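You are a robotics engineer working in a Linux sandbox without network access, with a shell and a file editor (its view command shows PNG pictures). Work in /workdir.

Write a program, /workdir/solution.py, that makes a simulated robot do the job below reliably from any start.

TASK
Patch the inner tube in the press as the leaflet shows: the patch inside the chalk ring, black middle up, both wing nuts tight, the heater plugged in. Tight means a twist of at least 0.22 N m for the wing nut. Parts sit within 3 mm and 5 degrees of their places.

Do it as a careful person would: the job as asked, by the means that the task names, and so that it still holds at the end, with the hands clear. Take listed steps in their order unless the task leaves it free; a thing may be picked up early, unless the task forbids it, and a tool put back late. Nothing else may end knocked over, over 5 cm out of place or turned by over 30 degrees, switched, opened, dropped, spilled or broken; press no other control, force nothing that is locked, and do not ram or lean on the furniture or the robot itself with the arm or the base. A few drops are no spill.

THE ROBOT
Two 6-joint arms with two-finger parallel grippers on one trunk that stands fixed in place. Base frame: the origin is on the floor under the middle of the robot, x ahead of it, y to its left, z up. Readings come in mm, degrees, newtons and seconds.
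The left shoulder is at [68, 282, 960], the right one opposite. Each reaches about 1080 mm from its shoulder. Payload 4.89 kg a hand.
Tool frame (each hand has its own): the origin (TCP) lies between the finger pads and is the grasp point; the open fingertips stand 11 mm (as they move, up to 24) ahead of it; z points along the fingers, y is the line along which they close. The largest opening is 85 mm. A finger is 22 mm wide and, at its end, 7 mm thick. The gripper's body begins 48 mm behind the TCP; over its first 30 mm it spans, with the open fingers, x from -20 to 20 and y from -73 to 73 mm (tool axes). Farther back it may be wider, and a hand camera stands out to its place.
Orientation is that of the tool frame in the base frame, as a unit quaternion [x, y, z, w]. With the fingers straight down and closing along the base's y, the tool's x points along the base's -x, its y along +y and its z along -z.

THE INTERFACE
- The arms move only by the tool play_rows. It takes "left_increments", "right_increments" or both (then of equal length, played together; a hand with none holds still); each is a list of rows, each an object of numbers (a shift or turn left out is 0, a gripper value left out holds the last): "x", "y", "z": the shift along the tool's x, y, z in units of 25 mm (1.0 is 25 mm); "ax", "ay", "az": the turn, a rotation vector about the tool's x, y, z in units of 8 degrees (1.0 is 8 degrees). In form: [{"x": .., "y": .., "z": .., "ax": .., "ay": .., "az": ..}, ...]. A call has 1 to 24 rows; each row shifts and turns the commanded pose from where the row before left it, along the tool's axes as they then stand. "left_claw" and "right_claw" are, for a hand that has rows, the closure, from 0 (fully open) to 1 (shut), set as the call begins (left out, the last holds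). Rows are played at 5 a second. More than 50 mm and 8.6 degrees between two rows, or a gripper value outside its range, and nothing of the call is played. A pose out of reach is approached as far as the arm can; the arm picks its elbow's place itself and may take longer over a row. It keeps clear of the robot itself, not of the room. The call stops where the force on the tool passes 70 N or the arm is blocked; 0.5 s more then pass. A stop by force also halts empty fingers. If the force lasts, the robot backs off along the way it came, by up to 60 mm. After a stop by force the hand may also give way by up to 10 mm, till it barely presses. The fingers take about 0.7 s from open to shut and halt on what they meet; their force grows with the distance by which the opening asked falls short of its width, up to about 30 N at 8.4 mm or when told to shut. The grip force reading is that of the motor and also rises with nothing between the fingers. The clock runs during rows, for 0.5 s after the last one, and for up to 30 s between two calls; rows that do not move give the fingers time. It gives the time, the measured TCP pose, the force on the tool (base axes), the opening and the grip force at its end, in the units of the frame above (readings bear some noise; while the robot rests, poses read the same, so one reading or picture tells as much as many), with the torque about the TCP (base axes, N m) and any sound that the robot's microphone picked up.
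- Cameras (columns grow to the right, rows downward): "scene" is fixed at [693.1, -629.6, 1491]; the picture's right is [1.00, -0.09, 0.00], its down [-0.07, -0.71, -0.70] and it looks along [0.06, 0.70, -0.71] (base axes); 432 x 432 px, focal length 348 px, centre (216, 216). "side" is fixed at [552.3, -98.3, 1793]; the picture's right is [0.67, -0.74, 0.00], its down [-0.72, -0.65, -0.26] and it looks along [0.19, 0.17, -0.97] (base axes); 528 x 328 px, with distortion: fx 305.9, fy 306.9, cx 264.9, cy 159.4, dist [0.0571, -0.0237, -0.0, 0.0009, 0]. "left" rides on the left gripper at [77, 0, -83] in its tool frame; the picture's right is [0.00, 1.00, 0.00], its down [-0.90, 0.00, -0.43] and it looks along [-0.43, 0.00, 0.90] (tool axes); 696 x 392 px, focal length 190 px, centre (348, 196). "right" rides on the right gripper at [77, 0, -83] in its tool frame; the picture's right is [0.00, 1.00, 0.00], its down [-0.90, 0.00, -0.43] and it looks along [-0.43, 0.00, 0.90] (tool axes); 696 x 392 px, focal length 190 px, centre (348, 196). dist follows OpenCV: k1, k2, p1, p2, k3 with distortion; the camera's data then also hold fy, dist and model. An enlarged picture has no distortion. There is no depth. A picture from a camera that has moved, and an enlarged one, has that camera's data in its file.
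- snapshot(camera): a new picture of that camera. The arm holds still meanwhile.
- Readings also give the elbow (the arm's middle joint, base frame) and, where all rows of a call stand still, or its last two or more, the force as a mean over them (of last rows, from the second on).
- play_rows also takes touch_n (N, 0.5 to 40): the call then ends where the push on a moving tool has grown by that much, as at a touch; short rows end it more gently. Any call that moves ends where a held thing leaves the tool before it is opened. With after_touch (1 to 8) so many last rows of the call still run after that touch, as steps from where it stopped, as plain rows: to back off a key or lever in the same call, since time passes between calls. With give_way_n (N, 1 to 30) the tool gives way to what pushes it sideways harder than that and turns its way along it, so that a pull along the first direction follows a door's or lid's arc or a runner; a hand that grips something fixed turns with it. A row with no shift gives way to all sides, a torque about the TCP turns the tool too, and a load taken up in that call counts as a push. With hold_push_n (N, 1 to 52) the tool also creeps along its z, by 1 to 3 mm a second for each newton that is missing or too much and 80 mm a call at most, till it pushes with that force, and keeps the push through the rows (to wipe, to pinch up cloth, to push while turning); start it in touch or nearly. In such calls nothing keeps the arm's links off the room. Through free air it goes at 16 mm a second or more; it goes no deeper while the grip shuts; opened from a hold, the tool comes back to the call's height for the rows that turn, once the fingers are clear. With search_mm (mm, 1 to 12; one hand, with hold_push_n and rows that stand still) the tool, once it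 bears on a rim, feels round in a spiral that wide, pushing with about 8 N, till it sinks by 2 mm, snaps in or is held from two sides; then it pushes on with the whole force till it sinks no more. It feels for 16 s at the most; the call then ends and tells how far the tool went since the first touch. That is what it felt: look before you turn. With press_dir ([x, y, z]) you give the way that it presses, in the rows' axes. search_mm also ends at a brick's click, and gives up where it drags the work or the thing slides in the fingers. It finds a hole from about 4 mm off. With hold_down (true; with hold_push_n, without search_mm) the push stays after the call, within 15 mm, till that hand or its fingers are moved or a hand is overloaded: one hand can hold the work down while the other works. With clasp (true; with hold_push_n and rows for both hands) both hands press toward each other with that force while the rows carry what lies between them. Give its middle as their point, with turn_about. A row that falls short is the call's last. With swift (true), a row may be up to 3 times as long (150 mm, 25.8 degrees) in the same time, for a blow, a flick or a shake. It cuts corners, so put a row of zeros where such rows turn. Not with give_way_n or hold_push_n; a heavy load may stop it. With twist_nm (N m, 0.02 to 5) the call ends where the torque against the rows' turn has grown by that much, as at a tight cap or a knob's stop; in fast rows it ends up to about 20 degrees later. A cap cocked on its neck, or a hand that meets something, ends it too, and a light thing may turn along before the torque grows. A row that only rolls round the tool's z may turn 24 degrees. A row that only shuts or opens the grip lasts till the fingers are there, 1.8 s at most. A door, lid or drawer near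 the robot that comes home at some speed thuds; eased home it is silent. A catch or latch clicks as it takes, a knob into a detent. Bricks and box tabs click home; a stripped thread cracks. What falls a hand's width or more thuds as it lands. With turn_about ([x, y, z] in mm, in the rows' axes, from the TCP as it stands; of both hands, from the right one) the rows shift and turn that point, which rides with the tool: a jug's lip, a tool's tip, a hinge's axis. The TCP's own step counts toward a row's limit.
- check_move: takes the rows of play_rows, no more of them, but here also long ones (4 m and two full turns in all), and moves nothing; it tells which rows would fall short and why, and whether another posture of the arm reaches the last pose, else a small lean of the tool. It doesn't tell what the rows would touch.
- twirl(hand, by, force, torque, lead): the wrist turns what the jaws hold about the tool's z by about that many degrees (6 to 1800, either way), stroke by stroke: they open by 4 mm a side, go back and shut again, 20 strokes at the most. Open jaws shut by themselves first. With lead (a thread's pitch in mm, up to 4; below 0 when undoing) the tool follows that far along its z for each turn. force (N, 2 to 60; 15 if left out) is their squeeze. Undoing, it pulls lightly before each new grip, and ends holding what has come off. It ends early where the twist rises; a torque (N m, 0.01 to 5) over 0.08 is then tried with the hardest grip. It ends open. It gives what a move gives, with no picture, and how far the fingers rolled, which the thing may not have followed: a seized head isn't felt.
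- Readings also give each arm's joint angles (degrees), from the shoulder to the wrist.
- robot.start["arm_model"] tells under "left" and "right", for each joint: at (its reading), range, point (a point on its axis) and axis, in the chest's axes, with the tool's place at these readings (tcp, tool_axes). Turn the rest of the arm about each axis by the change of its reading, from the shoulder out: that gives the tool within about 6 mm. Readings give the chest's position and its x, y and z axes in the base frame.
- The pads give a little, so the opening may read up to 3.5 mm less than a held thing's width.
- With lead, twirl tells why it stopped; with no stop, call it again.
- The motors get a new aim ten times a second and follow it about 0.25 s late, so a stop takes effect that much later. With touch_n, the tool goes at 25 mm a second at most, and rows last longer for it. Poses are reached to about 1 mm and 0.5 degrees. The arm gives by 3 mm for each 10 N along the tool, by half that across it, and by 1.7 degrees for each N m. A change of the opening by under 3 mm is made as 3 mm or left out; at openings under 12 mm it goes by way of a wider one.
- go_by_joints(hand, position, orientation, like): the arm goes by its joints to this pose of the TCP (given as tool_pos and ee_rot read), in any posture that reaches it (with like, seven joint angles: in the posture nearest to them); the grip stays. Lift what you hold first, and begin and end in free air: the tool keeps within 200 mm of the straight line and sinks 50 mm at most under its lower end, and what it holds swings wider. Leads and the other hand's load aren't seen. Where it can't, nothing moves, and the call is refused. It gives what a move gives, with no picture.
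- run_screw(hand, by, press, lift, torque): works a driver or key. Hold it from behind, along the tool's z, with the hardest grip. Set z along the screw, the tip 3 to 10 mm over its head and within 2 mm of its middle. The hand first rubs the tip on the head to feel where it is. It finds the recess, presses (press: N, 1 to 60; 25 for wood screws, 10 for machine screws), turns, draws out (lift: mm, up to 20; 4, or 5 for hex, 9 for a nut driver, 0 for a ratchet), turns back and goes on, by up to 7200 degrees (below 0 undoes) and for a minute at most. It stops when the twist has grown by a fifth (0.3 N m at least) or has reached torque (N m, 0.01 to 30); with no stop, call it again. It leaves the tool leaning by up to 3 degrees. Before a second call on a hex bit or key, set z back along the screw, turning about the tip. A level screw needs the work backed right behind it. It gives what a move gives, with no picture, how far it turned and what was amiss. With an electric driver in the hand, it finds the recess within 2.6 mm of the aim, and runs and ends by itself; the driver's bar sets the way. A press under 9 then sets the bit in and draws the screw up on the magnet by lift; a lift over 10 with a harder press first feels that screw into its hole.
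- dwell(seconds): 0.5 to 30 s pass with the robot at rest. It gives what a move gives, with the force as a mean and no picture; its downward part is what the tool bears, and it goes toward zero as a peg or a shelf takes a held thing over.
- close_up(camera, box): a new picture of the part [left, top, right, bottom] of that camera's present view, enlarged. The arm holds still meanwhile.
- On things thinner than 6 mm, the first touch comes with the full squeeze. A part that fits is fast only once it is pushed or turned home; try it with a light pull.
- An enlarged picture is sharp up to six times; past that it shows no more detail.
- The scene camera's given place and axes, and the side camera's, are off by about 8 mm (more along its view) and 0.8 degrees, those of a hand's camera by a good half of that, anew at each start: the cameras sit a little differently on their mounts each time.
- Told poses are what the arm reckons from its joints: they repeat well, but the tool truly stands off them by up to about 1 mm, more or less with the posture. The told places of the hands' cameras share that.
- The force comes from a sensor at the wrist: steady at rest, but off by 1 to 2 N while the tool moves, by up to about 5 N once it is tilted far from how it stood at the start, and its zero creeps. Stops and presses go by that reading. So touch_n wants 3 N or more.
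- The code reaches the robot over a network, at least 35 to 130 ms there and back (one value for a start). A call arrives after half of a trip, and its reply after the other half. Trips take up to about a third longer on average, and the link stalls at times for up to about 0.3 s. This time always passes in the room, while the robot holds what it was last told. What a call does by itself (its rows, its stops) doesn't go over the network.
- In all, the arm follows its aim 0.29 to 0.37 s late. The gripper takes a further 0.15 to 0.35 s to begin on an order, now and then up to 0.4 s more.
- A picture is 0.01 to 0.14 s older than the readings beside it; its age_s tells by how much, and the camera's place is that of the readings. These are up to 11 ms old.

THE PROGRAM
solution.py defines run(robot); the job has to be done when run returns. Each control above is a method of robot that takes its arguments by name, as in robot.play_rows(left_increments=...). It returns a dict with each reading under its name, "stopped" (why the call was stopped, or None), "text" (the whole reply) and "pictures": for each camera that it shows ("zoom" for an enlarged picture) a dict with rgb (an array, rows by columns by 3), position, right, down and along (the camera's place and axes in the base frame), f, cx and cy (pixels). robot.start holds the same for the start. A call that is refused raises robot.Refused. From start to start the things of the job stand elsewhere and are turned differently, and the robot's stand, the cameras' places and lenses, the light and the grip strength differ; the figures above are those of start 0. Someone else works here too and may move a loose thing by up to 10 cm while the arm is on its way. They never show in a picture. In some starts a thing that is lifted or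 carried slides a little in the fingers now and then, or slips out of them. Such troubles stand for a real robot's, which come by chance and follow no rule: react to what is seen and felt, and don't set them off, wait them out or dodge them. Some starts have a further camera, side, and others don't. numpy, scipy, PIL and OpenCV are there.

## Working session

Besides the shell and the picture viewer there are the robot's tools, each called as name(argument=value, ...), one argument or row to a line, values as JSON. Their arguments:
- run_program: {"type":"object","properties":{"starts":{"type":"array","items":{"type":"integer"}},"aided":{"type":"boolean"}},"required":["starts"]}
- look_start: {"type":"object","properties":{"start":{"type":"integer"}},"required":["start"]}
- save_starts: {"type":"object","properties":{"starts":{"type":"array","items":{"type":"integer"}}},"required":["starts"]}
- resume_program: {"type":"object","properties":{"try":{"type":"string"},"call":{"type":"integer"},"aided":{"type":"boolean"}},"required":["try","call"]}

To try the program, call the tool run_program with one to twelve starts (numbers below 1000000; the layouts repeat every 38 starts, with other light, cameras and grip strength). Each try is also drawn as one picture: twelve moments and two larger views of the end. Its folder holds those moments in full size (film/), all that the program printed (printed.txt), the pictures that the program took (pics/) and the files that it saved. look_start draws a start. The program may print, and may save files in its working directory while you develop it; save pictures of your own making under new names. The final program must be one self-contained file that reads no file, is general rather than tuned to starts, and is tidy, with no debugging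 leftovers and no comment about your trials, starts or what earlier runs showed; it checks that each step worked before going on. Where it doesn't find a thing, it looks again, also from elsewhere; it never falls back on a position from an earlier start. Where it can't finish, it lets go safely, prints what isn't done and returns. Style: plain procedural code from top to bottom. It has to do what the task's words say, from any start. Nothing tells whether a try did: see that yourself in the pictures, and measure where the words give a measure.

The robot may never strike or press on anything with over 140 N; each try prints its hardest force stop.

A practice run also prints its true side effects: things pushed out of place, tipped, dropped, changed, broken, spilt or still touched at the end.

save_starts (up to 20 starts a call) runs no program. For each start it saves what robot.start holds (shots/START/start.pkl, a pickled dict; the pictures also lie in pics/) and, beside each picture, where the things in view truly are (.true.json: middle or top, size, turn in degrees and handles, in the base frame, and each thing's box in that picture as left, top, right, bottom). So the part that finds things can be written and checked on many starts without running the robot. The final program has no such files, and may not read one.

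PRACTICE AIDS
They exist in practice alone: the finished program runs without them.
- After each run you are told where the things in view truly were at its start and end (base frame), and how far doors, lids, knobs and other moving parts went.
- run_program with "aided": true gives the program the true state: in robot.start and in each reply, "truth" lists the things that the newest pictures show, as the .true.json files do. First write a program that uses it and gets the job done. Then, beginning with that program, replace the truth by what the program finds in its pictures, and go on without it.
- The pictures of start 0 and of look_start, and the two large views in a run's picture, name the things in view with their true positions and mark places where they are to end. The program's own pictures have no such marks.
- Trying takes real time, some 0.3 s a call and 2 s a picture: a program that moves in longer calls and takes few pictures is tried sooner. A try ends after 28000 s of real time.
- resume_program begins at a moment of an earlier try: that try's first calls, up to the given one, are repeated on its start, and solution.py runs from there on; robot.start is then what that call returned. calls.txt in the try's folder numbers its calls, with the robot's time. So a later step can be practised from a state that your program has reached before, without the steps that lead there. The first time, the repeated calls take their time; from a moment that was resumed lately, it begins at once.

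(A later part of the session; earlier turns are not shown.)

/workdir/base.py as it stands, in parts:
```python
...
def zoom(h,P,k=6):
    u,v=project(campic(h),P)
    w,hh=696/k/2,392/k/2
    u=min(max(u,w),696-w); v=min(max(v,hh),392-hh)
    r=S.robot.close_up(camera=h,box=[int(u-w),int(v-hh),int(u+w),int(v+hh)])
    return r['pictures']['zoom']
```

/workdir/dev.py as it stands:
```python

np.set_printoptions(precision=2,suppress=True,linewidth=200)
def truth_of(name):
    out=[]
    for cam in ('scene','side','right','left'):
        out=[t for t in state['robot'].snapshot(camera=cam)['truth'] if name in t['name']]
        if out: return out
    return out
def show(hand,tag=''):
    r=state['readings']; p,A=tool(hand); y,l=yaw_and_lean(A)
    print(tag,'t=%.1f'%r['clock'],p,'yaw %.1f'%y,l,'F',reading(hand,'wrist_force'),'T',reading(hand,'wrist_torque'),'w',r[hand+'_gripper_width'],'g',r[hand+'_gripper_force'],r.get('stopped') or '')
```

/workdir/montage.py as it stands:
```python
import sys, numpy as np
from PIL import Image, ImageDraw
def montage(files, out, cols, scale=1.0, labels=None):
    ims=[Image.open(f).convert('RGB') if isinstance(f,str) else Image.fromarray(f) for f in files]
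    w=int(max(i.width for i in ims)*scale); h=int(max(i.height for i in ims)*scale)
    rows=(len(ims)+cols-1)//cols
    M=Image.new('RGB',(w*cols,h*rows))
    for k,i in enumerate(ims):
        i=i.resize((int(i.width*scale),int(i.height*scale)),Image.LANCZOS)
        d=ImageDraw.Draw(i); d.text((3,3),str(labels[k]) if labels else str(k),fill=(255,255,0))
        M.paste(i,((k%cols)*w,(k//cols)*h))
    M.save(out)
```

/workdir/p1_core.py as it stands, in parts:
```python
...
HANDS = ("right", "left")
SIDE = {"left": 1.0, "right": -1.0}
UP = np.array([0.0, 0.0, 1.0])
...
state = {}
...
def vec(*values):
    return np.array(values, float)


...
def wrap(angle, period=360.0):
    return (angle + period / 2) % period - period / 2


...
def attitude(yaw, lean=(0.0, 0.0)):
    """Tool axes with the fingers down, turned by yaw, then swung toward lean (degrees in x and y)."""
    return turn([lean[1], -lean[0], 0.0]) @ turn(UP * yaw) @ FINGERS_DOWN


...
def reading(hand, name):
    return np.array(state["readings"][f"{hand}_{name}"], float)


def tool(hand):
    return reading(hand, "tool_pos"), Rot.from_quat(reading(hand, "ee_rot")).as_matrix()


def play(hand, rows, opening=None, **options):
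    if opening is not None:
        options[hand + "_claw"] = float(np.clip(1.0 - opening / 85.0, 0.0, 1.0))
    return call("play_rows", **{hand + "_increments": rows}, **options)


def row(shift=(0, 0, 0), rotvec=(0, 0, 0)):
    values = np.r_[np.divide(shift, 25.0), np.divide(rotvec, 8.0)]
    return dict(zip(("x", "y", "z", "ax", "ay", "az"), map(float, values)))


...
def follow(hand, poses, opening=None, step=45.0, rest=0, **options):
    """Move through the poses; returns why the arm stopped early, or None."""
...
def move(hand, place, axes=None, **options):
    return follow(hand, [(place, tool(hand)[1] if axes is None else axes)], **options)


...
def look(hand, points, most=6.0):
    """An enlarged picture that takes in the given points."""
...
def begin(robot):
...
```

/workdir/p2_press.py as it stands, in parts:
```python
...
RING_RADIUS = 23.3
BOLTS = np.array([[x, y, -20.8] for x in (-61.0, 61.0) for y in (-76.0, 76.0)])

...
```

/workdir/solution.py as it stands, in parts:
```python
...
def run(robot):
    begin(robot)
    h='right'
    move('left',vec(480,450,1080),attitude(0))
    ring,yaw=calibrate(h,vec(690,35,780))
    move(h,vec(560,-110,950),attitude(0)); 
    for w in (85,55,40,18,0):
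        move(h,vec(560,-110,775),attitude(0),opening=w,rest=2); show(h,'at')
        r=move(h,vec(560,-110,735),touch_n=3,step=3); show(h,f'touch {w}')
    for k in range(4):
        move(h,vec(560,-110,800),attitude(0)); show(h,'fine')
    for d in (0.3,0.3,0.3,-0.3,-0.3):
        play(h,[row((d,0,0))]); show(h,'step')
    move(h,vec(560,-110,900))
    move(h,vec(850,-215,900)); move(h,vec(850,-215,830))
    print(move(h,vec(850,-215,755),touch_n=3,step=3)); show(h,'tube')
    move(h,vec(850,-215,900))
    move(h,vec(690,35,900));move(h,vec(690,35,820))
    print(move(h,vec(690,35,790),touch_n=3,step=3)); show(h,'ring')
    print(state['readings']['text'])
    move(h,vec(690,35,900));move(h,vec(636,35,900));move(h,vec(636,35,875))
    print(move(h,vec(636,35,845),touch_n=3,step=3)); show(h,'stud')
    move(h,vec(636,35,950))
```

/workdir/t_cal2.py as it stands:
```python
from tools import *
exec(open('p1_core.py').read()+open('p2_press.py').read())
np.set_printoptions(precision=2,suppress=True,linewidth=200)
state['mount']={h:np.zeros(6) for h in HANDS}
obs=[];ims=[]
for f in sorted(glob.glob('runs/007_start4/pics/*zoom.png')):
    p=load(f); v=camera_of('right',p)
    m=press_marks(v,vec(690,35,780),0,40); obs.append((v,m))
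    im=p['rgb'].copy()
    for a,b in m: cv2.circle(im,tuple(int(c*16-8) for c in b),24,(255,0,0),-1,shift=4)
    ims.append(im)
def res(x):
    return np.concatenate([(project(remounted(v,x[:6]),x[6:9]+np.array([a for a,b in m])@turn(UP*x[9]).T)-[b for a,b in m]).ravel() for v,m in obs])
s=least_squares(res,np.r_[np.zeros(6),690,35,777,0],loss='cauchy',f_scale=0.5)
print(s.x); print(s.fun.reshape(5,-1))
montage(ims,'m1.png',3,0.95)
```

View /workdir/m1.png

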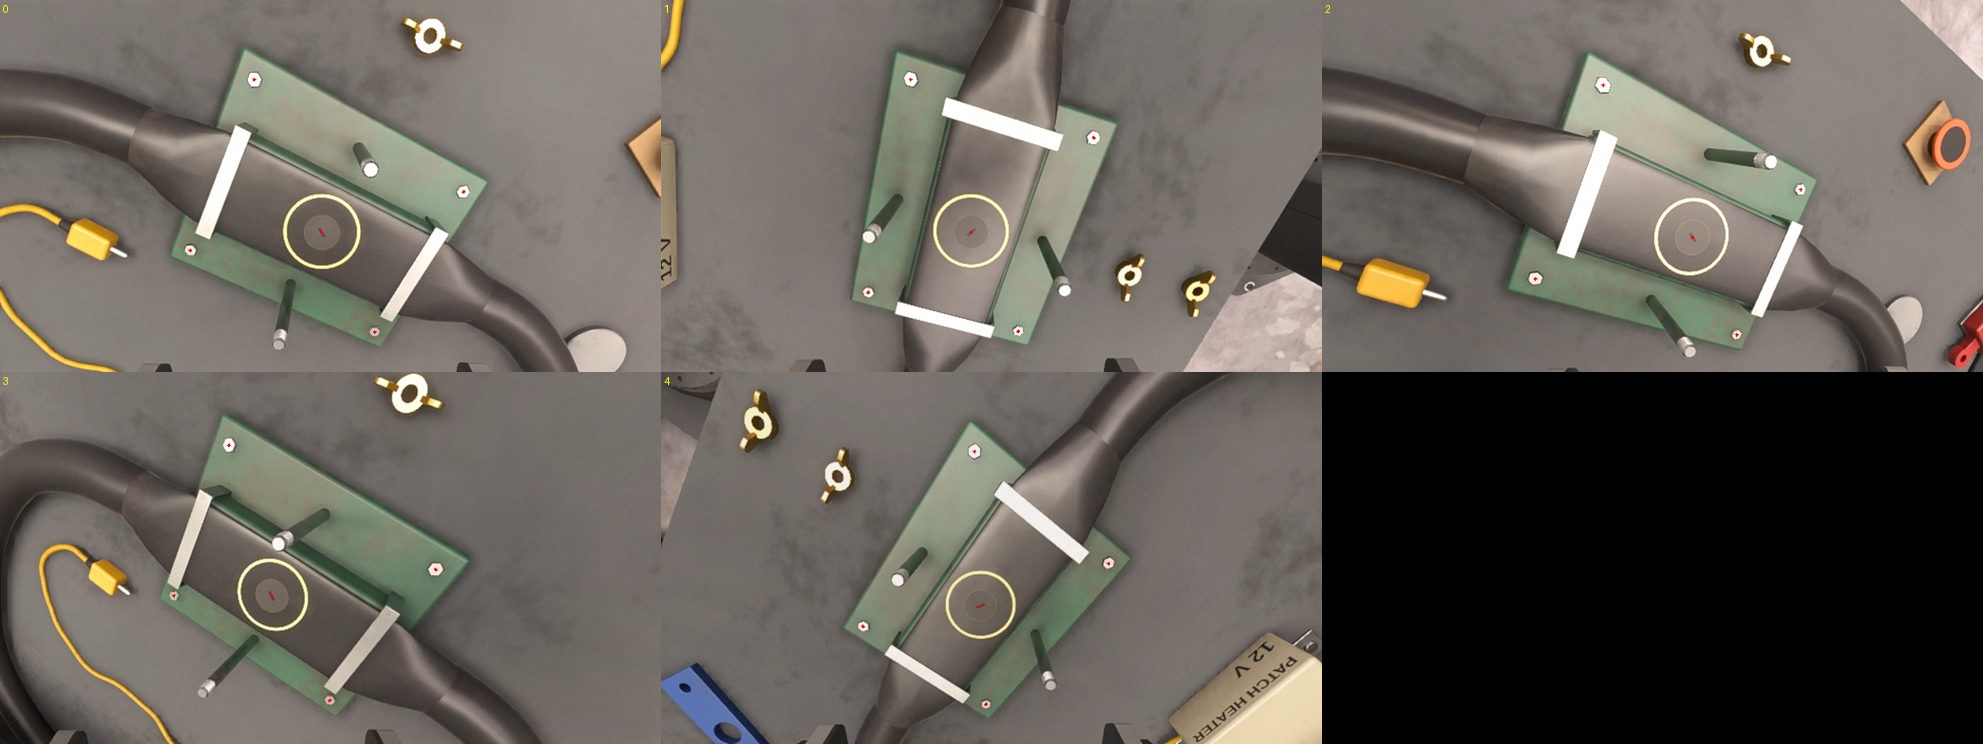

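```bash
cd /workdir; sed -i 's/\[x, y, -20.8\]/[x, y, -25.2]/' p2_press.py; python3 t_cal2.py | head -3
cat >> dev.py <<'EOF'
def tip(w): return float(np.interp(w,[0,18,40,55,85],[23.8,24.1,22.3,20.0,10.8]))
def fine(h,p,A,tol=0.4,n=4,**k):
    for i in range(n):
        move(h,p,A,**k)
        q,B=tool(h)
        if np.linalg.norm(q-p)<tol and Rot.from_matrix(A.T@B).magnitude()<0.005: break
def grip(h,w): return play(h,[row()],opening=w)
def over(h,p,A,z=930,**k):
    q,B=tool(h)
    follow(h,[(vec(q[0],q[1],max(z,q[2])),B),(vec(p[0],p[1],z),A),(p,A)],**k)
def hand_pic(h,k=3):
    p,A=tool(h); return look(h,p+A@vec(0,0,20),k)
EOF
cat > exp.py <<'EOF'
def run(robot):
    begin(robot)
    T={t['name']:t for t in robot.start['truth']}
    nuts=[t for t in robot.start['truth'] if 'nut' in t['name']]
    h='right'
    move('left',vec(480,450,1080),attitude(0))
    ring=vec(690,35,780)
    def pick(name,yaw,w,tipz,squeeze):
        c=T[name]['centre']; A=attitude(yaw)
        p=vec(c[0],c[1],tipz+tip(w))
        over(h,p+UP*30,A,opening=w+16); fine(h,p,A); show(h,name+' at')
        grip(h,w-squeeze); show(h,'grip')
        move(h,p+UP*60); show(h,'lifted'); hand_pic(h)
    def put(z,w):
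        A=attitude(0); p=vec(ring[0],ring[1],z)
        over(h,p,A); fine(h,p,A); show(h,'over'); hand_pic(h)
        move(h,p-UP*70,A,touch_n=4,step=3); show(h,'down')
        grip(h,w+12); show(h,'open'); move(h,tool(h)[0]+UP*80); hand_pic(h)
        print([ (t['name'],t['centre'],t.get('yaw'),t.get('tilt')) for t in state['readings']['truth'] if abs(t['centre'][0]-690)<70 and abs(t['centre'][1]-35)<30])
    pick('rubber patch',0,40,759,3); put(825,40)
    pick('round mould plate',0,54,741.5,8); put(830,54)
    pick('heater block',-45+90,54,746,10); put(870,54)
    pick('clamp bar',19-90,38,741.5,10); put(870,38)
EOF
cat p1_core.py p2_press.py dev.py exp.py > solution.py
```

```text
[  4.42   0.29 -13.5   -0.19  -0.66   0.26 690.08  34.99 779.84   0.11]
[[ 0.29 -0.25  0.3  -0.3   0.35 -0.27  0.44 -0.23  0.36 -0.23]
 [ 0.01 -0.11  0.03 -0.14  0.04 -0.13  0.1  -0.08  0.13 -0.14]
```

run_program(
  starts=[28],
  aided=true,
)

```text
start 28: the program ran to its end; ended at 89 s after 70 calls; force stops 0; side effects: none; picture: runs/008_start28/film.png
truly, at the start (base frame, mm): rubber patch middle [538.0, 110.0, 761.0], turned -87.0 degrees; round mould plate middle [587.0, -30.0, 744.0], turned -20.0 degrees; heater block middle [567.0, 292.0, 762.0], turned -45.0 degrees; clamp bar middle [703.0, -272.0, 745.0], turned 19.0 degrees; wing nut middle [618.0, -151.0, 750.0], turned 5.0 degrees; wing nut middle [639.0, -101.0, 750.0], turned -95.0 degrees; heater plug middle [833.0, -61.0, 749.0], turned 84.0 degrees; blue plug middle [676.0, 538.0, 746.0], turned -90.0 degrees; patch rest middle [538.0, 110.0, 750.0], turned -87.0 degrees; blue plug middle [676.0, 584.0, 746.0], turned -90.0 degrees; blue lead middle [579.0, 561.0, 743.0];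 orange plug middle [676.0, 636.0, 746.0], turned -90.0 degrees
truly, at the end (base frame, mm): rubber patch middle [689.0, 35.0, 781.0], turned -82.0 degrees; round mould plate middle [691.0, 35.0, 787.0], turned -19.0 degrees; heater block middle [567.0, 290.0, 762.0], turned -51.0 degrees; clamp bar middle [691.0, 35.0, 796.0], turned 90.0 degrees; wing nut middle [618.0, -151.0, 750.0], turned 5.0 degrees; wing nut middle [639.0, -101.0, 750.0], turned -95.0 degrees; heater plug middle [833.0, -61.0, 749.0], turned 84.0 degrees; patch rest middle [538.0, 110.0, 750.0], turned -87.0 degrees; punctured inner tube middle [903.0, 35.0, 760.0]; heater lead middle [897.0, -90.0, 744.0]; leaflet middle [1044.0, 35.0, 1033.0], turned -90.0 degrees; blue lead middle [579.0, 561.0, 743.0]; blue plug middle [676.0, 538.0, 746.0], turned -90.0 degrees; orange lead middle [579.0, 659.0, 743.0]; blue plug middle [676.0, 584.0, 746.0], turned -90.0 degrees; orange plug middle [676.0, 636.0, 746.0], turned -90.0 degrees
690.1  34.7 829.9] yaw 0.0 [-0.11  0.34] F [-0.1  0.1 -0.9] T [-0.01  0.    0.01] w 54.1 g 22.1 
down t=40.9 [690.4  35.  804.3] yaw 0.0 [-0.11  0.34] F [0.  0.1 1.1] T [-0.05  0.02  0.  ] w 54.1 g 22.2 stopped in row 11 (right hand): the force on the tool changed by as much as was asked; the commanded pose now lies on the row's line, as far along as the tool got
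open t=42.2 [690.4  35.  804.3] yaw 0.0 [-0.11  0.34] F [ 0.1  0.1 -0.3] T [-0.01  0.    0.01] w 66.9 g 0.0 
[('rubber patch', [689.0, 35.0, 781.0], -82.0, 0), ('round mould plate', [691.0, 35.0, 787.0], -20.0, 0)]
heater block at t=50.0 [566.2 292.4 765.7] yaw 45.0 [ 0.13 -0.32] F [-0.4 -0.2 -0.2] T [ 0.04 -0.07 -0.01] w 70.7 g 0.0 
grip t=51.5 [566.4 292.2 766. ] yaw 45.0 [-0.09  0.21] F [-0.3 -0.9  0. ] T [ 0.15 -0.01  0.01] w 54.1 g 31.7 
lifted t=52.6 [567.2 292.5 825.9] yaw 45.0 [-0.09  0.21] F [-0.1 -0.2 -3.8] T [ 0.03 -0.01 -0.02] w 54.1 g 31.0 
over t=60.5 [690.4  35.5 869.7] yaw -0.0 [ 0.11 -0.11] F [-0.3 -0.1 -0.3] T [ 0.01 -0.03 -0.01] w 43.5 g 0.0 
down t=65.6 [690.1  35.3 812.6] yaw -0.0 [ 0.11 -0.11] F [0.  0.  0.5] T [ 0.03 -0.01  0.  ] w 43.5 g 0.4 stopped in row 22 (right hand): the force on the tool changed by as much as was asked; the commanded pose now lies on the row's line, as far along as the tool got
open t=66.9 [690.1  35.3 812.6] yaw -0.0 [ 0.11 -0.11] F [-0.1  0.  -0.1] T [-0.01 -0.01  0.01] w 65.6 g 0.0 
[('rubber patch', [689.0, 35.0, 781.0], -82.0, 0), ('round mould plate', [691.0, 35.0, 787.0], -20.0, 0)]
clamp bar at t=72.4 [ 702.8 -271.9  763.7] yaw -70.9 [-0.04 -0.25] F [-0.5  0.   0. ] T [ 0.01 -0.06 -0.01] w 53.6 g 0.1 
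grip t=73.7 [ 702.9 -272.   763.7] yaw -70.9 [ 0.03 -0.16] F [0.2 0.1 0. ] T [0.01 0.01 0.03] w 38.1 g 31.3 
lifted t=74.8 [ 703.2 -271.9  824.1] yaw -70.9 [-0.04 -0.25] F [ 0.   0.1 -4.3] T [-0.02  0.   -0.01] w 38.1 g 31.2 
over t=81.9 [690.3  34.9 869.9] yaw -0.2 [0.34 0.34] F [-0.5  0.1 -3.7] T [-0.01 -0.06  0.  ] w 38.1 g 31.1 
down t=86.8 [690.3  35.3 814.8] yaw -0.2 [0. 0.] F [-0.4  0.  -2.2] T [ 0.03 -0.1   0.  ] w 38.1 g 31.4 stopped in row 22 (right hand): the force on the tool changed by as much as was asked; the commanded pose now lies on the row's line, as far along as the tool got
open t=88.1 [690.3  35.3 814.9] yaw 0.3 [0. 0.] F [-0.4  0.2  0.5] T [-0.03 -0.06  0.01] w 50.4 g 0.1 
[('rubber patch', [689.0, 35.0, 781.0], -82.0, 0), ('round mould plate', [691.0, 35.0, 787.0], -19.0, 0), ('clamp bar', [691.0, 35.0, 796.0], 90.0, 0)]
```

```bash
cd /workdir; d=$(ls -d runs/* | tail -1); cat $d/printed.txt | cut -c1-200 | head -24;  python3 -c "
from tools import *
montage(sorted(glob.glob('$d/pics/*zoom.png')),'m1.png',3,0.8)"; tail -1 $d/calls.txt
```

```text
rubber patch at t=9.2 [538.3 110.5 781.7] yaw -0.0 [0. 0.] F [0.  0.  0.3] T [ 0.   -0.01  0.  ] w 56.3 g 0.2 
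grip t=10.4 [538.3 110.5 781.7] yaw -0.0 [0. 0.] F [-0.1  0.   0. ] T [ 0.01 -0.01  0.  ] w 40.0 g 6.5 
lifted t=11.5 [538.  109.9 841.4] yaw -0.0 [0.   0.11] F [ 0.1 -0.3 -0.4] T [ 0.05  0.02 -0.01] w 40.0 g 6.6 
over t=17.6 [689.7  34.6 825. ] yaw -0.0 [0.   0.11] F [-0.5  0.  -0.4] T [ 0.   -0.07  0.  ] w 39.7 g 4.8 
down t=20.3 [689.7  34.9 802.4] yaw -0.0 [0. 0.] F [-0.1 -0.2  0.4] T [ 0.01 -0.01  0.  ] w 39.7 g 5.3 stopped in row 10 (right hand): the force on the tool changed by as much as was asked; the comman
open t=21.6 [689.7  34.9 802.4] yaw -0.0 [0. 0.] F [ 0.1 -0.4  0.2] T [0.06 0.   0.  ] w 52.0 g 0.1 
[('rubber patch', [689.0, 35.0, 781.0], -82.0, 0)]
round mould plate at t=28.9 [586.7 -29.6 761.2] yaw -0.0 [0.11 0.23] F [ 0.3 -0.2 -0.5] T [0.03 0.04 0.  ] w 70.1 g 0.1 
grip t=30.8 [586.7 -29.6 761.4] yaw -0.0 [0.11 0.23] F [ 0.3 -0.1 -0.3] T [0.02 0.04 0.  ] w 54.1 g 21.9 
lifted t=31.9 [586.8 -30.4 821.5] yaw -0.0 [0.   0.23] F [-0.3 -0.3 -1.3] T [ 0.05 -0.05 -0.01] w 54.1 g 22.8 
over t=38.1 [690.1  34.7 829.9] yaw 0.0 [-0.11  0.34] F [-0.1  0.1 -0.9] T [-0.01  0.    0.01] w 54.1 g 22.1 
down t=40.9 [690.4  35.  804.3] yaw 0.0 [-0.11  0.34] F [0.  0.1 1.1] T [-0.05  0.02  0.  ] w 54.1 g 22.2 stopped in row 11 (right hand): the force on the tool changed by as much as was asked; the com
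open t=42.2 [690.4  35.  804.3] yaw 0.0 [-0.11  0.34] F [ 0.1  0.1 -0.3] T [-0.01  0.    0.01] w 66.9 g 0.0 
[('rubber patch', [689.0, 35.0, 781.0], -82.0, 0), ('round mould plate', [691.0, 35.0, 787.0], -20.0, 0)]
heater block at t=50.0 [566.2 292.4 765.7] yaw 45.0 [ 0.13 -0.32] F [-0.4 -0.2 -0.2] T [ 0.04 -0.07 -0.01] w 70.7 g 0.0 
grip t=51.5 [566.4 292.2 766. ] yaw 45.0 [-0.09  0.21] F [-0.3 -0.9  0. ] T [ 0.15 -0.01  0.01] w 54.1 g 31.7 
lifted t=52.6 [567.2 292.5 825.9] yaw 45.0 [-0.09  0.21] F [-0.1 -0.2 -3.8] T [ 0.03 -0.01 -0.02] w 54.1 g 31.0 
over t=60.5 [690.4  35.5 869.7] yaw -0.0 [ 0.11 -0.11] F [-0.3 -0.1 -0.3] T [ 0.01 -0.03 -0.01] w 43.5 g 0.0 
down t=65.6 [690.1  35.3 812.6] yaw -0.0 [ 0.11 -0.11] F [0.  0.  0.5] T [ 0.03 -0.01  0.  ] w 43.5 g 0.4 stopped in row 22 (right hand): the force on the tool changed by as much as was asked; the com
open t=66.9 [690.1  35.3 812.6] yaw -0.0 [ 0.11 -0.11] F [-0.1  0.  -0.1] T [-0.01 -0.01  0.01] w 65.6 g 0.0 
[('rubber patch', [689.0, 35.0, 781.0], -82.0, 0), ('round mould plate', [691.0, 35.0, 787.0], -20.0, 0)]
clamp bar at t=72.4 [ 702.8 -271.9  763.7] yaw -70.9 [-0.04 -0.25] F [-0.5  0.   0. ] T [ 0.01 -0.06 -0.01] w 53.6 g 0.1 
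grip t=73.7 [ 702.9 -272.   763.7] yaw -70.9 [ 0.03 -0.16] F [0.2 0.1 0. ] T [0.01 0.01 0.03] w 38.1 g 31.3 
lifted t=74.8 [ 703.2 -271.9  824.1] yaw -70.9 [-0.04 -0.25] F [ 0.   0.1 -4.3] T [-0.02  0.   -0.01] w 38.1 g 31.2 
70 89.2 s close_up
```

View /workdir/m1.png

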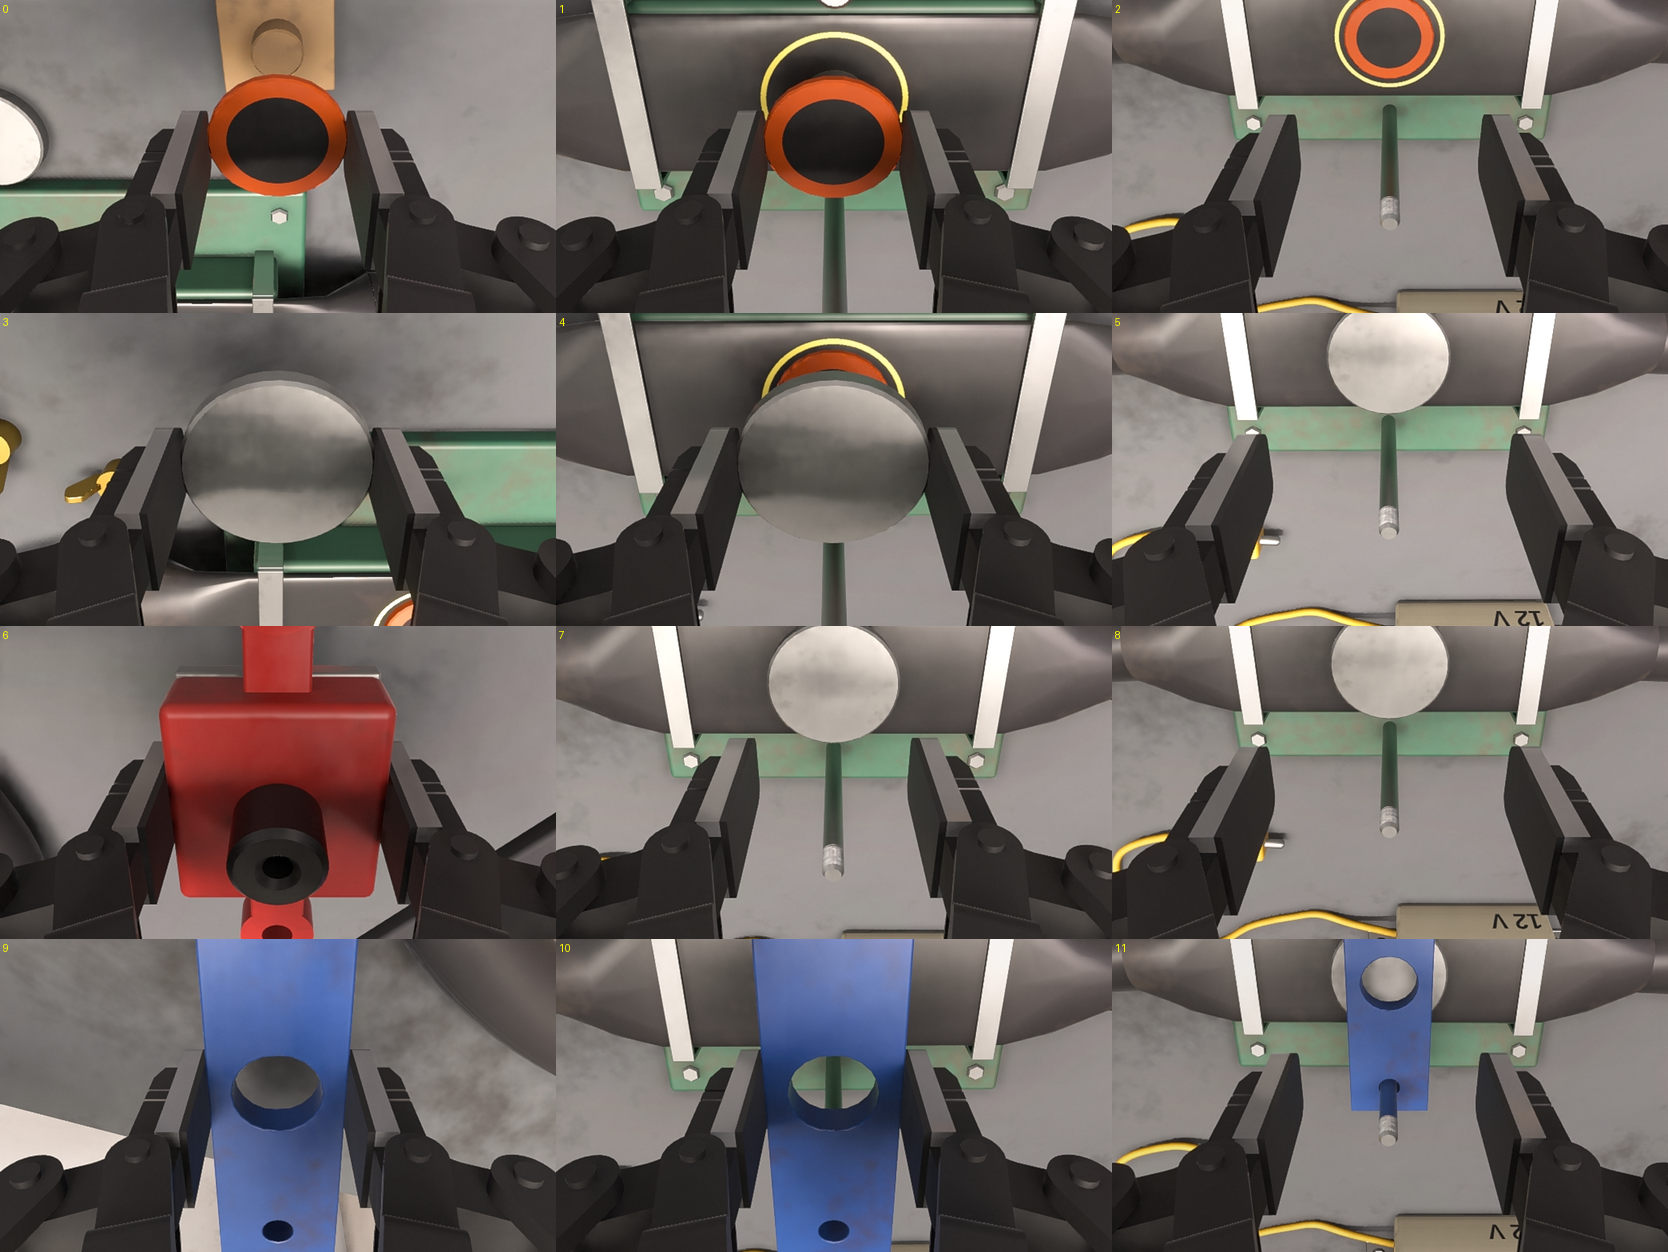

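```bash
cd /workdir; python3 - <<'EOF'
s=open('dev.py').read()
s=s.replace("    follow(h,[(vec(q[0],q[1],max(z,q[2])),B),(vec(p[0],p[1],z),A),(p,A)],**k)","    r=follow(h,[(vec(q[0],q[1],max(z,q[2])),B),(vec(p[0],p[1],z),A),(p,A)],**k)\n    if r: show(h,'OVER')\n    return r")
s=s.replace("r.get('stopped') or ''","(r.get('stopped') or '').replace('the force on the tool changed by as much as was asked','touch').split('; the commanded')[0]")
s+='''
def near_press(): print([ (t['name'][-6:],t['centre'],t.get('yaw'),t.get('tilt')) for t in state['readings']['truth'] if abs(t['centre'][0]-690)<70 and abs(t['centre'][1]-35)<30])
'''
open('dev.py','w').write(s)
EOF
cat > exp.py <<'EOF'
def run(robot):
    begin(robot)
    h='right'
    move('left',vec(480,450,1080),attitude(0))
    ring=vec(690,35,780)
    def do(name,dyaw,w,tipz,squeeze,z):
      for k in range(3):
        t=truth_of(name)[0]; c=t['centre']; A=attitude(0 if dyaw is None else wrap(t['yaw']+dyaw,180))
        p=vec(c[0],c[1],tipz+tip(w))
        over(h,p+UP*30,A,opening=w+16); fine(h,p,A)
        grip(h,w-squeeze); show(h,'grip')
        if move(h,p+UP*60): show(h,'lift'); continue
        A=attitude(0); p=vec(ring[0],ring[1],z)
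        if over(h,p,A): print(state['readings']['text'][-300:]); continue
        fine(h,p,A)
        move(h,p-UP*70,A,touch_n=4,step=3); show(h,'down')
        grip(h,w+12); move(h,tool(h)[0]+UP*80); hand_pic(h); near_press()
        break
    do('rubber patch',None,40,759,3,825)
    do('round mould plate',None,54,741.5,8,830)
    do('heater block',90,54,746,54,870)
    do('clamp bar',90,38,741.5,38,870)
    t=truth_of('wing nut')[0]; c=t['centre']; print(t); A=attitude(wrap(t['yaw'],180))
    p=vec(c[0],c[1],742+tip(17))
    over(h,p+UP*30,A,opening=35); fine(h,p,A); grip(h,0); show(h,'nut'); move(h,p+UP*60); hand_pic(h)
    A=attitude(0); p=vec(636,35,838.6+22+4)
    over(h,p,A); fine(h,p,A); show(h,'over stud'); hand_pic(h,4)
EOF
cat p1_core.py p2_press.py dev.py exp.py > solution.py
```

```text
(no output)
```

run_program(
  starts=[28],
  aided=true,
)

```text
start 28: the program ran to its end; ended at 100 s after 76 calls; force stops 0; side effects: tp nut0 is still touched; picture: runs/009_start28/film.png
truly, at the start (base frame, mm): rubber patch middle [538.0, 110.0, 761.0], turned -87.0 degrees; round mould plate middle [587.0, -30.0, 744.0], turned -20.0 degrees; heater block middle [567.0, 292.0, 762.0], turned -45.0 degrees; clamp bar middle [703.0, -272.0, 745.0], turned 19.0 degrees; wing nut middle [618.0, -151.0, 750.0], turned 5.0 degrees; wing nut middle [639.0, -101.0, 750.0], turned -95.0 degrees; heater plug middle [833.0, -61.0, 749.0], turned 84.0 degrees; blue plug middle [676.0, 538.0, 746.0], turned -90.0 degrees; patch rest middle [538.0, 110.0, 750.0], turned -87.0 degrees; blue plug middle [676.0, 584.0, 746.0], turned -90.0 degrees; blue lead middle [579.0, 561.0, 743.0]; orange plug middle [676.0, 636.0, 746.0], turned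 -90.0 degrees
truly, at the end (base frame, mm): rubber patch middle [689.0, 35.0, 781.0], turned -87.0 degrees; round mould plate middle [690.0, 35.0, 787.0], turned -20.0 degrees; heater block middle [552.0, 206.0, 762.0], turned -47.0 degrees; clamp bar middle [690.0, 35.0, 796.0], turned 90.0 degrees; wing nut middle [635.0, 34.0, 849.0], turned 0.0 degrees; wing nut middle [639.0, -101.0, 750.0], turned -95.0 degrees; heater plug middle [833.0, -61.0, 749.0], turned 84.0 degrees; patch rest middle [538.0, 110.0, 750.0], turned -87.0 degrees; punctured inner tube middle [903.0, 35.0, 760.0]; heater lead middle [897.0, -90.0, 744.0]; blue lead middle [579.0, 561.0, 743.0]; blue plug middle [676.0, 538.0, 746.0], turned -90.0 degrees; orange lead middle [579.0, 659.0, 743.0]; blue plug middle [676.0, 584.0, 746.0], turned -90.0 degrees; leaflet middle [1044.0, 35.0, 1033.0], turned -90.0 degrees; orange plug middle [676.0, 636.0, 746.0], turned -90.0 degrees
grip t=10.5 [538.6 109.8 781.1] yaw -0.0 [0. 0.] F [ 0.6 -0.1  0.2] T [-0.01  0.06  0.  ] w 40.0 g 5.3 
down t=17.6 [690.   34.7 802.2] yaw -0.0 [0. 0.] F [-0.2 -0.1  1.1] T [0.02 0.   0.  ] w 40.0 g 5.4 stopped in row 10 (right hand): touch
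[(' patch', [689.0, 35.0, 781.0], -87.0, 0)]
grip t=26.3 [586.9 -29.8 761.7] yaw -0.0 [0. 0.] F [ 0.1 -0.6  0.3] T [0.1  0.02 0.  ] w 54.1 g 21.9 
down t=36.2 [689.2  34.8 804.6] yaw -0.0 [0. 0.] F [ 0.  -0.2  0.4] T [0.04 0.01 0.  ] w 54.1 g 21.5 stopped in row 12 (right hand): touch
[(' patch', [689.0, 35.0, 781.0], -87.0, 0), (' plate', [690.0, 34.0, 787.0], -20.0, 0)]
grip t=47.1 [566.5 292.2 765.5] yaw 44.6 [ 0.24 -0.27] F [ 0.1 -0.2 -0.1] T [0.04 0.01 0.01] w 0.0 g 25.4 
down t=59.9 [689.8  34.9 814.6] yaw 0.3 [ 0.34 -0.11] F [ 0.  -0.1  0.8] T [ 0.05 -0.04  0.  ] w 0.0 g 25.4 stopped in row 22 (right hand): touch
[(' patch', [689.0, 35.0, 781.0], -87.0, 0), (' plate', [690.0, 35.0, 787.0], -20.0, 0)]
grip t=69.2 [ 702.9 -271.8  763.9] yaw -70.9 [ 0.21 -0.29] F [-0.6  0.4 -0.1] T [-0.07 -0.12  0.  ] w 38.1 g 31.6 
down t=82.3 [690.6  35.4 814.8] yaw 0.0 [-0.23 -0.23] F [-0.1  0.2 -2.3] T [-0.01 -0.05  0.  ] w 38.1 g 31.9 stopped in row 22 (right hand): touch
[(' patch', [689.0, 35.0, 781.0], -87.0, 0), (' plate', [690.0, 35.0, 787.0], -20.0, 0), ('mp bar', [690.0, 35.0, 796.0], 90.0, 0)]
{'name': 'wing nut', 'centre': [618.0, -151.0, 750.0], 'size': [39.0, 17.0, 20.0], 'yaw': 5.0, 'tilt': 0, 'foot_top_z': [740.0, 760.0]}
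nut t=92.1 [ 618.3 -151.   765.8] yaw 4.5 [-0.23  0.11] F [-0.3 -0.3  0. ] T [ 0.02 -0.04 -0.01] w 16.8 g 31.9 
over stud t=99.5 [635.4  34.5 864.6] yaw -0.3 [0.23 0.23] F [-0.4 -0.1 -0.7] T [ 0.03 -0.05  0.  ] w 16.8 g 31.5
```

```bash
cd /workdir; d=$(ls -d runs/* | tail -1); python3 -c "
from tools import *
montage(sorted(glob.glob('$d/pics/*zoom.png'))[2:],'m1.png',2,0.9)"; tail -1 $d/calls.txt; grep -A3 -B1 OVER $d/printed.txt
```

```text
76 99.5 s close_up
```

View /workdir/m1.png

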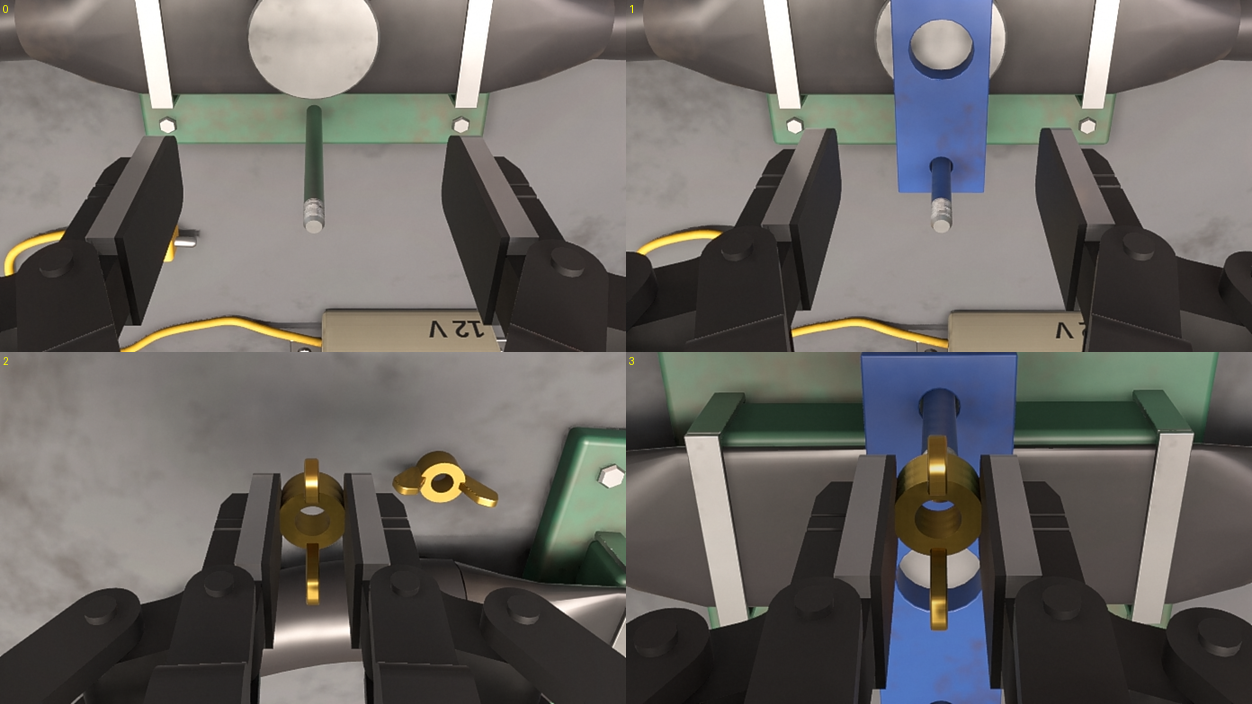

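```bash
cd /workdir; python3 - <<'EOF'
s=open('exp.py').read()
s=s.replace("""        grip(h,w-squeeze); show(h,'grip')
""","""        grip(h,w-squeeze); show(h,'grip')
        if abs(reading(h,'gripper_width')-w)>2: grip(h,w+16); move(h,p+UP*100); continue
""").replace("range(3)","range(4)")
open('exp.py','w').write(s)
EOF
cat p1_core.py p2_press.py dev.py exp.py > solution.py
```

```text
(no output)
```

run_program(
  starts=[28],
  aided=true,
)

```text
start 28: the program ran to its end; ended at 97 s after 76 calls; force stops 0; side effects: tp nut0 is still touched; picture: runs/010_start28/film.png
truly, at the start (base frame, mm): rubber patch middle [538.0, 110.0, 761.0], turned -87.0 degrees; round mould plate middle [587.0, -30.0, 744.0], turned -20.0 degrees; heater block middle [567.0, 292.0, 762.0], turned -45.0 degrees; clamp bar middle [703.0, -272.0, 745.0], turned 19.0 degrees; wing nut middle [618.0, -151.0, 750.0], turned 5.0 degrees; wing nut middle [639.0, -101.0, 750.0], turned -95.0 degrees; heater plug middle [833.0, -61.0, 749.0], turned 84.0 degrees; blue plug middle [676.0, 538.0, 746.0], turned -90.0 degrees; patch rest middle [538.0, 110.0, 750.0], turned -87.0 degrees; blue plug middle [676.0, 584.0, 746.0], turned -90.0 degrees; blue lead middle [579.0, 561.0, 743.0]; orange plug middle [676.0, 636.0, 746.0], turned -90.0 degrees
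truly, at the end (base frame, mm): rubber patch middle [689.0, 35.0, 781.0], turned -87.0 degrees; round mould plate middle [691.0, 35.0, 787.0], turned -20.0 degrees; heater block middle [691.0, 34.0, 813.0], turned -90.0 degrees; clamp bar middle [690.0, 35.0, 822.0], turned 90.0 degrees; wing nut middle [636.0, 35.0, 848.0], turned 0.0 degrees; wing nut middle [639.0, -101.0, 750.0], turned -95.0 degrees; heater plug middle [833.0, -61.0, 749.0], turned 84.0 degrees; patch rest middle [538.0, 110.0, 750.0], turned -87.0 degrees; punctured inner tube middle [903.0, 35.0, 760.0]; heater lead middle [897.0, -90.0, 744.0]; blue lead middle [579.0, 561.0, 743.0]; blue plug middle [676.0, 538.0, 746.0], turned -90.0 degrees; orange lead middle [579.0, 659.0, 743.0]; blue plug middle [676.0, 584.0, 746.0], turned -90.0 degrees; leaflet middle [1044.0, 35.0, 1033.0], turned -90.0 degrees; orange plug middle [676.0, 636.0, 746.0], turned -90.0 degrees
grip t=10.5 [538.6 109.8 781.1] yaw -0.0 [0. 0.] F [ 0.6 -0.1  0.2] T [-0.01  0.06  0.  ] w 40.0 g 5.3 
down t=20.2 [689.8  35.7 802.2] yaw -0.0 [0. 0.] F [ 0.4 -0.2  0.7] T [0.01 0.05 0.  ] w 40.0 g 5.9 stopped in row 10 (right hand): touch
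[(' patch', [689.0, 35.0, 781.0], -87.0, 0)]
grip t=28.0 [587.  -30.2 761.3] yaw -0.0 [-0.11  0.11] F [-0.3 -0.2  0.1] T [ 0.04 -0.04  0.  ] w 54.1 g 22.1 
down t=38.0 [690.3  35.  804.3] yaw -0.0 [0.11 0.  ] F [-0.2  0.3  0.8] T [-0.04 -0.04  0.01] w 54.1 g 22.0 stopped in row 12 (right hand): touch
[(' patch', [689.0, 35.0, 781.0], -87.0, 0), (' plate', [691.0, 35.0, 787.0], -20.0, 0)]
grip t=47.4 [566.8 291.9 765.2] yaw 45.0 [-0.15  0.06] F [-1.2 -0.6  0. ] T [ 0.01 -0.16 -0.02] w 54.1 g 31.8 
down t=59.4 [689.9  34.6 823.3] yaw -0.2 [0. 0.] F [-0.1  0.1 -2.1] T [ 0.01 -0.05  0.  ] w 54.1 g 32.2 stopped in row 19 (right hand): touch
[(' patch', [689.0, 35.0, 781.0], -87.0, 0), (' plate', [691.0, 35.0, 787.0], -20.0, 0), (' block', [691.0, 34.0, 813.0], -90.0, 0)]
grip t=68.6 [ 703.  -272.   763.9] yaw -70.9 [ 0.05 -0.32] F [-0.4  0.6 -0.5] T [-0.07 -0.03  0.01] w 38.1 g 31.9 
down t=79.6 [690.3  35.3 843.8] yaw 0.1 [-0.34 -0.11] F [-0.3  0.4 -1.9] T [-0.02 -0.06 -0.01] w 38.1 g 31.6 stopped in row 12 (right hand): touch
[(' patch', [689.0, 35.0, 781.0], -87.0, 0), (' plate', [691.0, 35.0, 787.0], -20.0, 0), (' block', [691.0, 34.0, 813.0], -90.0, 0), ('mp bar', [690.0, 35.0, 822.0], 90.0, 0)]
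{'name': 'wing nut', 'centre': [618.0, -151.0, 750.0], 'size': [39.0, 17.0, 20.0], 'yaw': 5.0, 'tilt': 0, 'foot_top_z': [740.0, 760.0]}
nut t=89.6 [ 618.1 -151.5  766.1] yaw 4.8 [ 0.13 -0.34] F [ 0.2  0.  -0.4] T [-0.01  0.03 -0.02] w 16.8 g 31.8 
over stud t=97.0 [635.9  34.7 863.8] yaw 0.1 [-0.23  0.23] F [-0.3  0.2  0. ] T [-0.03 -0.06 -0.01] w 16.8 g 32.4
```

```bash
cd /workdir
cat > exp.py <<'EOF'
def nutz():
    r=state['robot'].snapshot(camera='scene')['truth']
    return [(t['centre'],t['yaw'],t['tilt']) for t in r if 'nut' in t['name'] and t['centre'][2]>780]
def run(robot):
    robot.start.setdefault('arm_model',{h:{'point':[[60,420*SIDE[h],0]]} for h in HANDS})
    state.update(robot=robot, readings=dict(robot.start), shoulder={h:vec(60,420*SIDE[h],960) for h in HANDS})
    h='right'
    p,A=tool(h)
    move(h,p-UP*12,touch_n=4,step=1.5); show(h,'touch')
    r=play(h,[row()]*4,hold_push_n=6); show(h,'push')
    for k in range(7):
        play(h,[row(rotvec=(0,0,22.5))]*8,hold_push_n=4,twist_nm=0.3); show(h,'turn')
        grip(h,50); show(h,'open')
        if k%2==0: print(nutz())
        play(h,[row(rotvec=(0,0,-22.5))]*8)
        grip(h,0); show(h,'shut')
    r=robot.twirl(hand=h,by=360,force=20,torque=0.3,lead=1.25); state['readings'].update(r); show(h,'twirl'); print(r['text'][:300], '...', r['text'][-300:]); print(nutz())
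EOF
cat p1_core.py p2_press.py dev.py exp.py > solution.py
```

```text
(no output)
```

resume_program(
  try="010_start28",
  call=76,
  aided=true,
)

```text
start 28: the program ran to its end; ended at 188 s after 36 calls; force stops 0; side effects: none; picture: runs/011_start28/film.png
truly, at the start (base frame, mm): rubber patch middle [538.0, 110.0, 761.0], turned -87.0 degrees; round mould plate middle [587.0, -30.0, 744.0], turned -20.0 degrees; heater block middle [567.0, 292.0, 762.0], turned -45.0 degrees; clamp bar middle [703.0, -272.0, 745.0], turned 19.0 degrees; wing nut middle [618.0, -151.0, 750.0], turned 5.0 degrees; wing nut middle [639.0, -101.0, 750.0], turned -95.0 degrees; heater plug middle [833.0, -61.0, 749.0], turned 84.0 degrees; blue plug middle [676.0, 538.0, 746.0], turned -90.0 degrees; patch rest middle [538.0, 110.0, 750.0], turned -87.0 degrees; blue plug middle [676.0, 584.0, 746.0], turned -90.0 degrees; blue lead middle [579.0, 561.0, 743.0]; orange plug middle [676.0, 636.0, 746.0], turned -90.0 degrees
truly, at the end (base frame, mm): rubber patch middle [691.0, 33.0, 781.0], turned -90.0 degrees; round mould plate middle [702.0, 27.0, 787.0], turned -26.0 degrees; heater block middle [691.0, 34.0, 813.0], turned -90.0 degrees; clamp bar middle [691.0, 35.0, 822.0], turned 90.0 degrees; wing nut middle [636.0, 35.0, 840.0], turned -178.0 degrees; wing nut middle [639.0, -101.0, 750.0], turned -95.0 degrees; heater plug middle [833.0, -61.0, 749.0], turned 84.0 degrees; patch rest middle [538.0, 110.0, 750.0], turned -87.0 degrees; punctured inner tube middle [903.0, 35.0, 760.0]; heater lead middle [897.0, -90.0, 744.0]; blue lead middle [579.0, 561.0, 743.0]; blue plug middle [676.0, 538.0, 746.0], turned -90.0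 degrees; orange lead middle [579.0, 659.0, 743.0]; blue plug middle [676.0, 584.0, 746.0], turned -90.0 degrees; leaflet middle [1044.0, 35.0, 1033.0], turned -90.0 degrees; orange plug middle [676.0, 636.0, 746.0], turned -90.0 degrees
147.7 [-0.1   0.33] F [-0.7 -0.5  4.3] T [-0.04 -0.01  0.02] w 16.8 g 31.6 
open t=120.8 [636.   34.9 856.2] yaw -147.8 [-0.13  0.44] F [-0.9  0.   0. ] T [ 0.   -0.13  0.  ] w 49.9 g 0.0 
[([636.0, 35.0, 843.0], -147.0, 0)]
shut t=125.3 [636.   35.2 854.7] yaw 32.4 [-0.25  0.05] F [-0.4 -0.1  0. ] T [ 0.02 -0.03 -0.02] w 16.8 g 32.1 
turn t=127.8 [635.9  35.  854. ] yaw -147.7 [0.11 0.03] F [-0.8 -0.1  3.6] T [-0.02 -0.01  0.03] w 16.8 g 31.9 
open t=129.5 [635.9  35.  854.1] yaw -147.7 [0.11 0.03] F [ 0.  -0.2  0. ] T [ 0.02 -0.02 -0.02] w 49.9 g 0.0 
shut t=133.3 [635.8  35.  852.2] yaw 32.5 [-0.03  0.11] F [ 0.2 -1.  -0.3] T [ 0.03 -0.07 -0.03] w 16.8 g 32.1 
turn t=135.8 [636.1  35.2 851.6] yaw -147.6 [0.08 0.14] F [-0.6 -0.9  2.3] T [ 0.04 -0.06  0.03] w 16.8 g 31.7 
open t=137.3 [635.7  35.2 849.9] yaw -147.7 [0.08 0.14] F [ 0.1 -0.2  0.1] T [ 0.02  0.01 -0.01] w 50.9 g 0.1 
[([636.0, 35.0, 841.0], -147.0, 0)]
shut t=141.3 [636.   35.1 850.6] yaw 32.5 [-0.14  0.08] F [ 0.6 -0.3  1.7] T [-0.01 -0.03 -0.01] w 16.8 g 31.7 
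turn t=143.9 [635.8  35.  850.1] yaw -147.8 [0.19 0.17] F [0.6 0.3 0.5] T [ 0.03 -0.03  0.01] w 16.8 g 31.7 
open t=145.8 [635.8  34.8 848.7] yaw -147.8 [0.11 0.03] F [-0.7 -0.2 -0.2] T [ 0.02 -0.11  0.  ] w 50.4 g 0.1 
shut t=149.6 [635.8  34.9 850.6] yaw 32.4 [-0.03  0.11] F [-1.8 -0.5  3.3] T [ 0.02 -0.04 -0.03] w 16.8 g 31.7 
turn t=152.1 [635.9  35.  850.1] yaw -147.6 [0.11 0.03] F [-1.1 -0.4  3.7] T [-0.03 -0.09  0.  ] w 16.8 g 31.6 
open t=153.6 [635.7  35.  848.6] yaw -147.6 [0.11 0.03] F [-0.1 -0.5 -0.3] T [ 0.08 -0.01 -0.01] w 50.4 g 0.1 
[([636.0, 35.0, 840.0], -147.0, 0)]
shut t=158.1 [636.   35.1 850.3] yaw 32.3 [-0.03  0.11] F [-1.5  0.1  3.3] T [-0.01 -0.08 -0.03] w 16.8 g 31.9 
twirl t=188.1 [635.9  35.3 850.5] yaw 32.6 [-0.45  0.71] F [ 0.   0.1 -0.1] T [-0.01 -0.01  0.  ] w 25.6 g 0.2 
clock: 188.1
left_tool_pos: [480.4, 449.8, 1080.2]
left_ee_rot: [0.0, 1.0, -0.001, 0.001]
left_wrist_force: [0.1, -0.2, 0.2]
left_mean force: [0.07, -0.1, 0.14]
left_wrist_torque: [0.04, 0.0, 0.0]
left_gripper_width: 85.1
left_gripper_force: 0.0
left_joint angles: [-22.7, -12.1, 0.0, 110.0, 97.9, 89 ... 0.01, -0.01, 0.0]
right_gripper_width: 25.6
right_gripper_force: 0.2
right_joint angles: [27.6, 40.9, 0.0, 77.9, 118.7, 89.2, -5.1]
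right_elbow: [303.1, -285.0, 1281.0]
chest position: [0.1, -0.0, 960.1]
chest axes: [[1.0, 0.0, 0.0], [0.0, 1.0, 0.0], [0.0, 0.0, 1.0]]
fingers rolled: 360.0
strokes: 4
[([636.0, 35.0, 840.0], -178.0, 0)]
```

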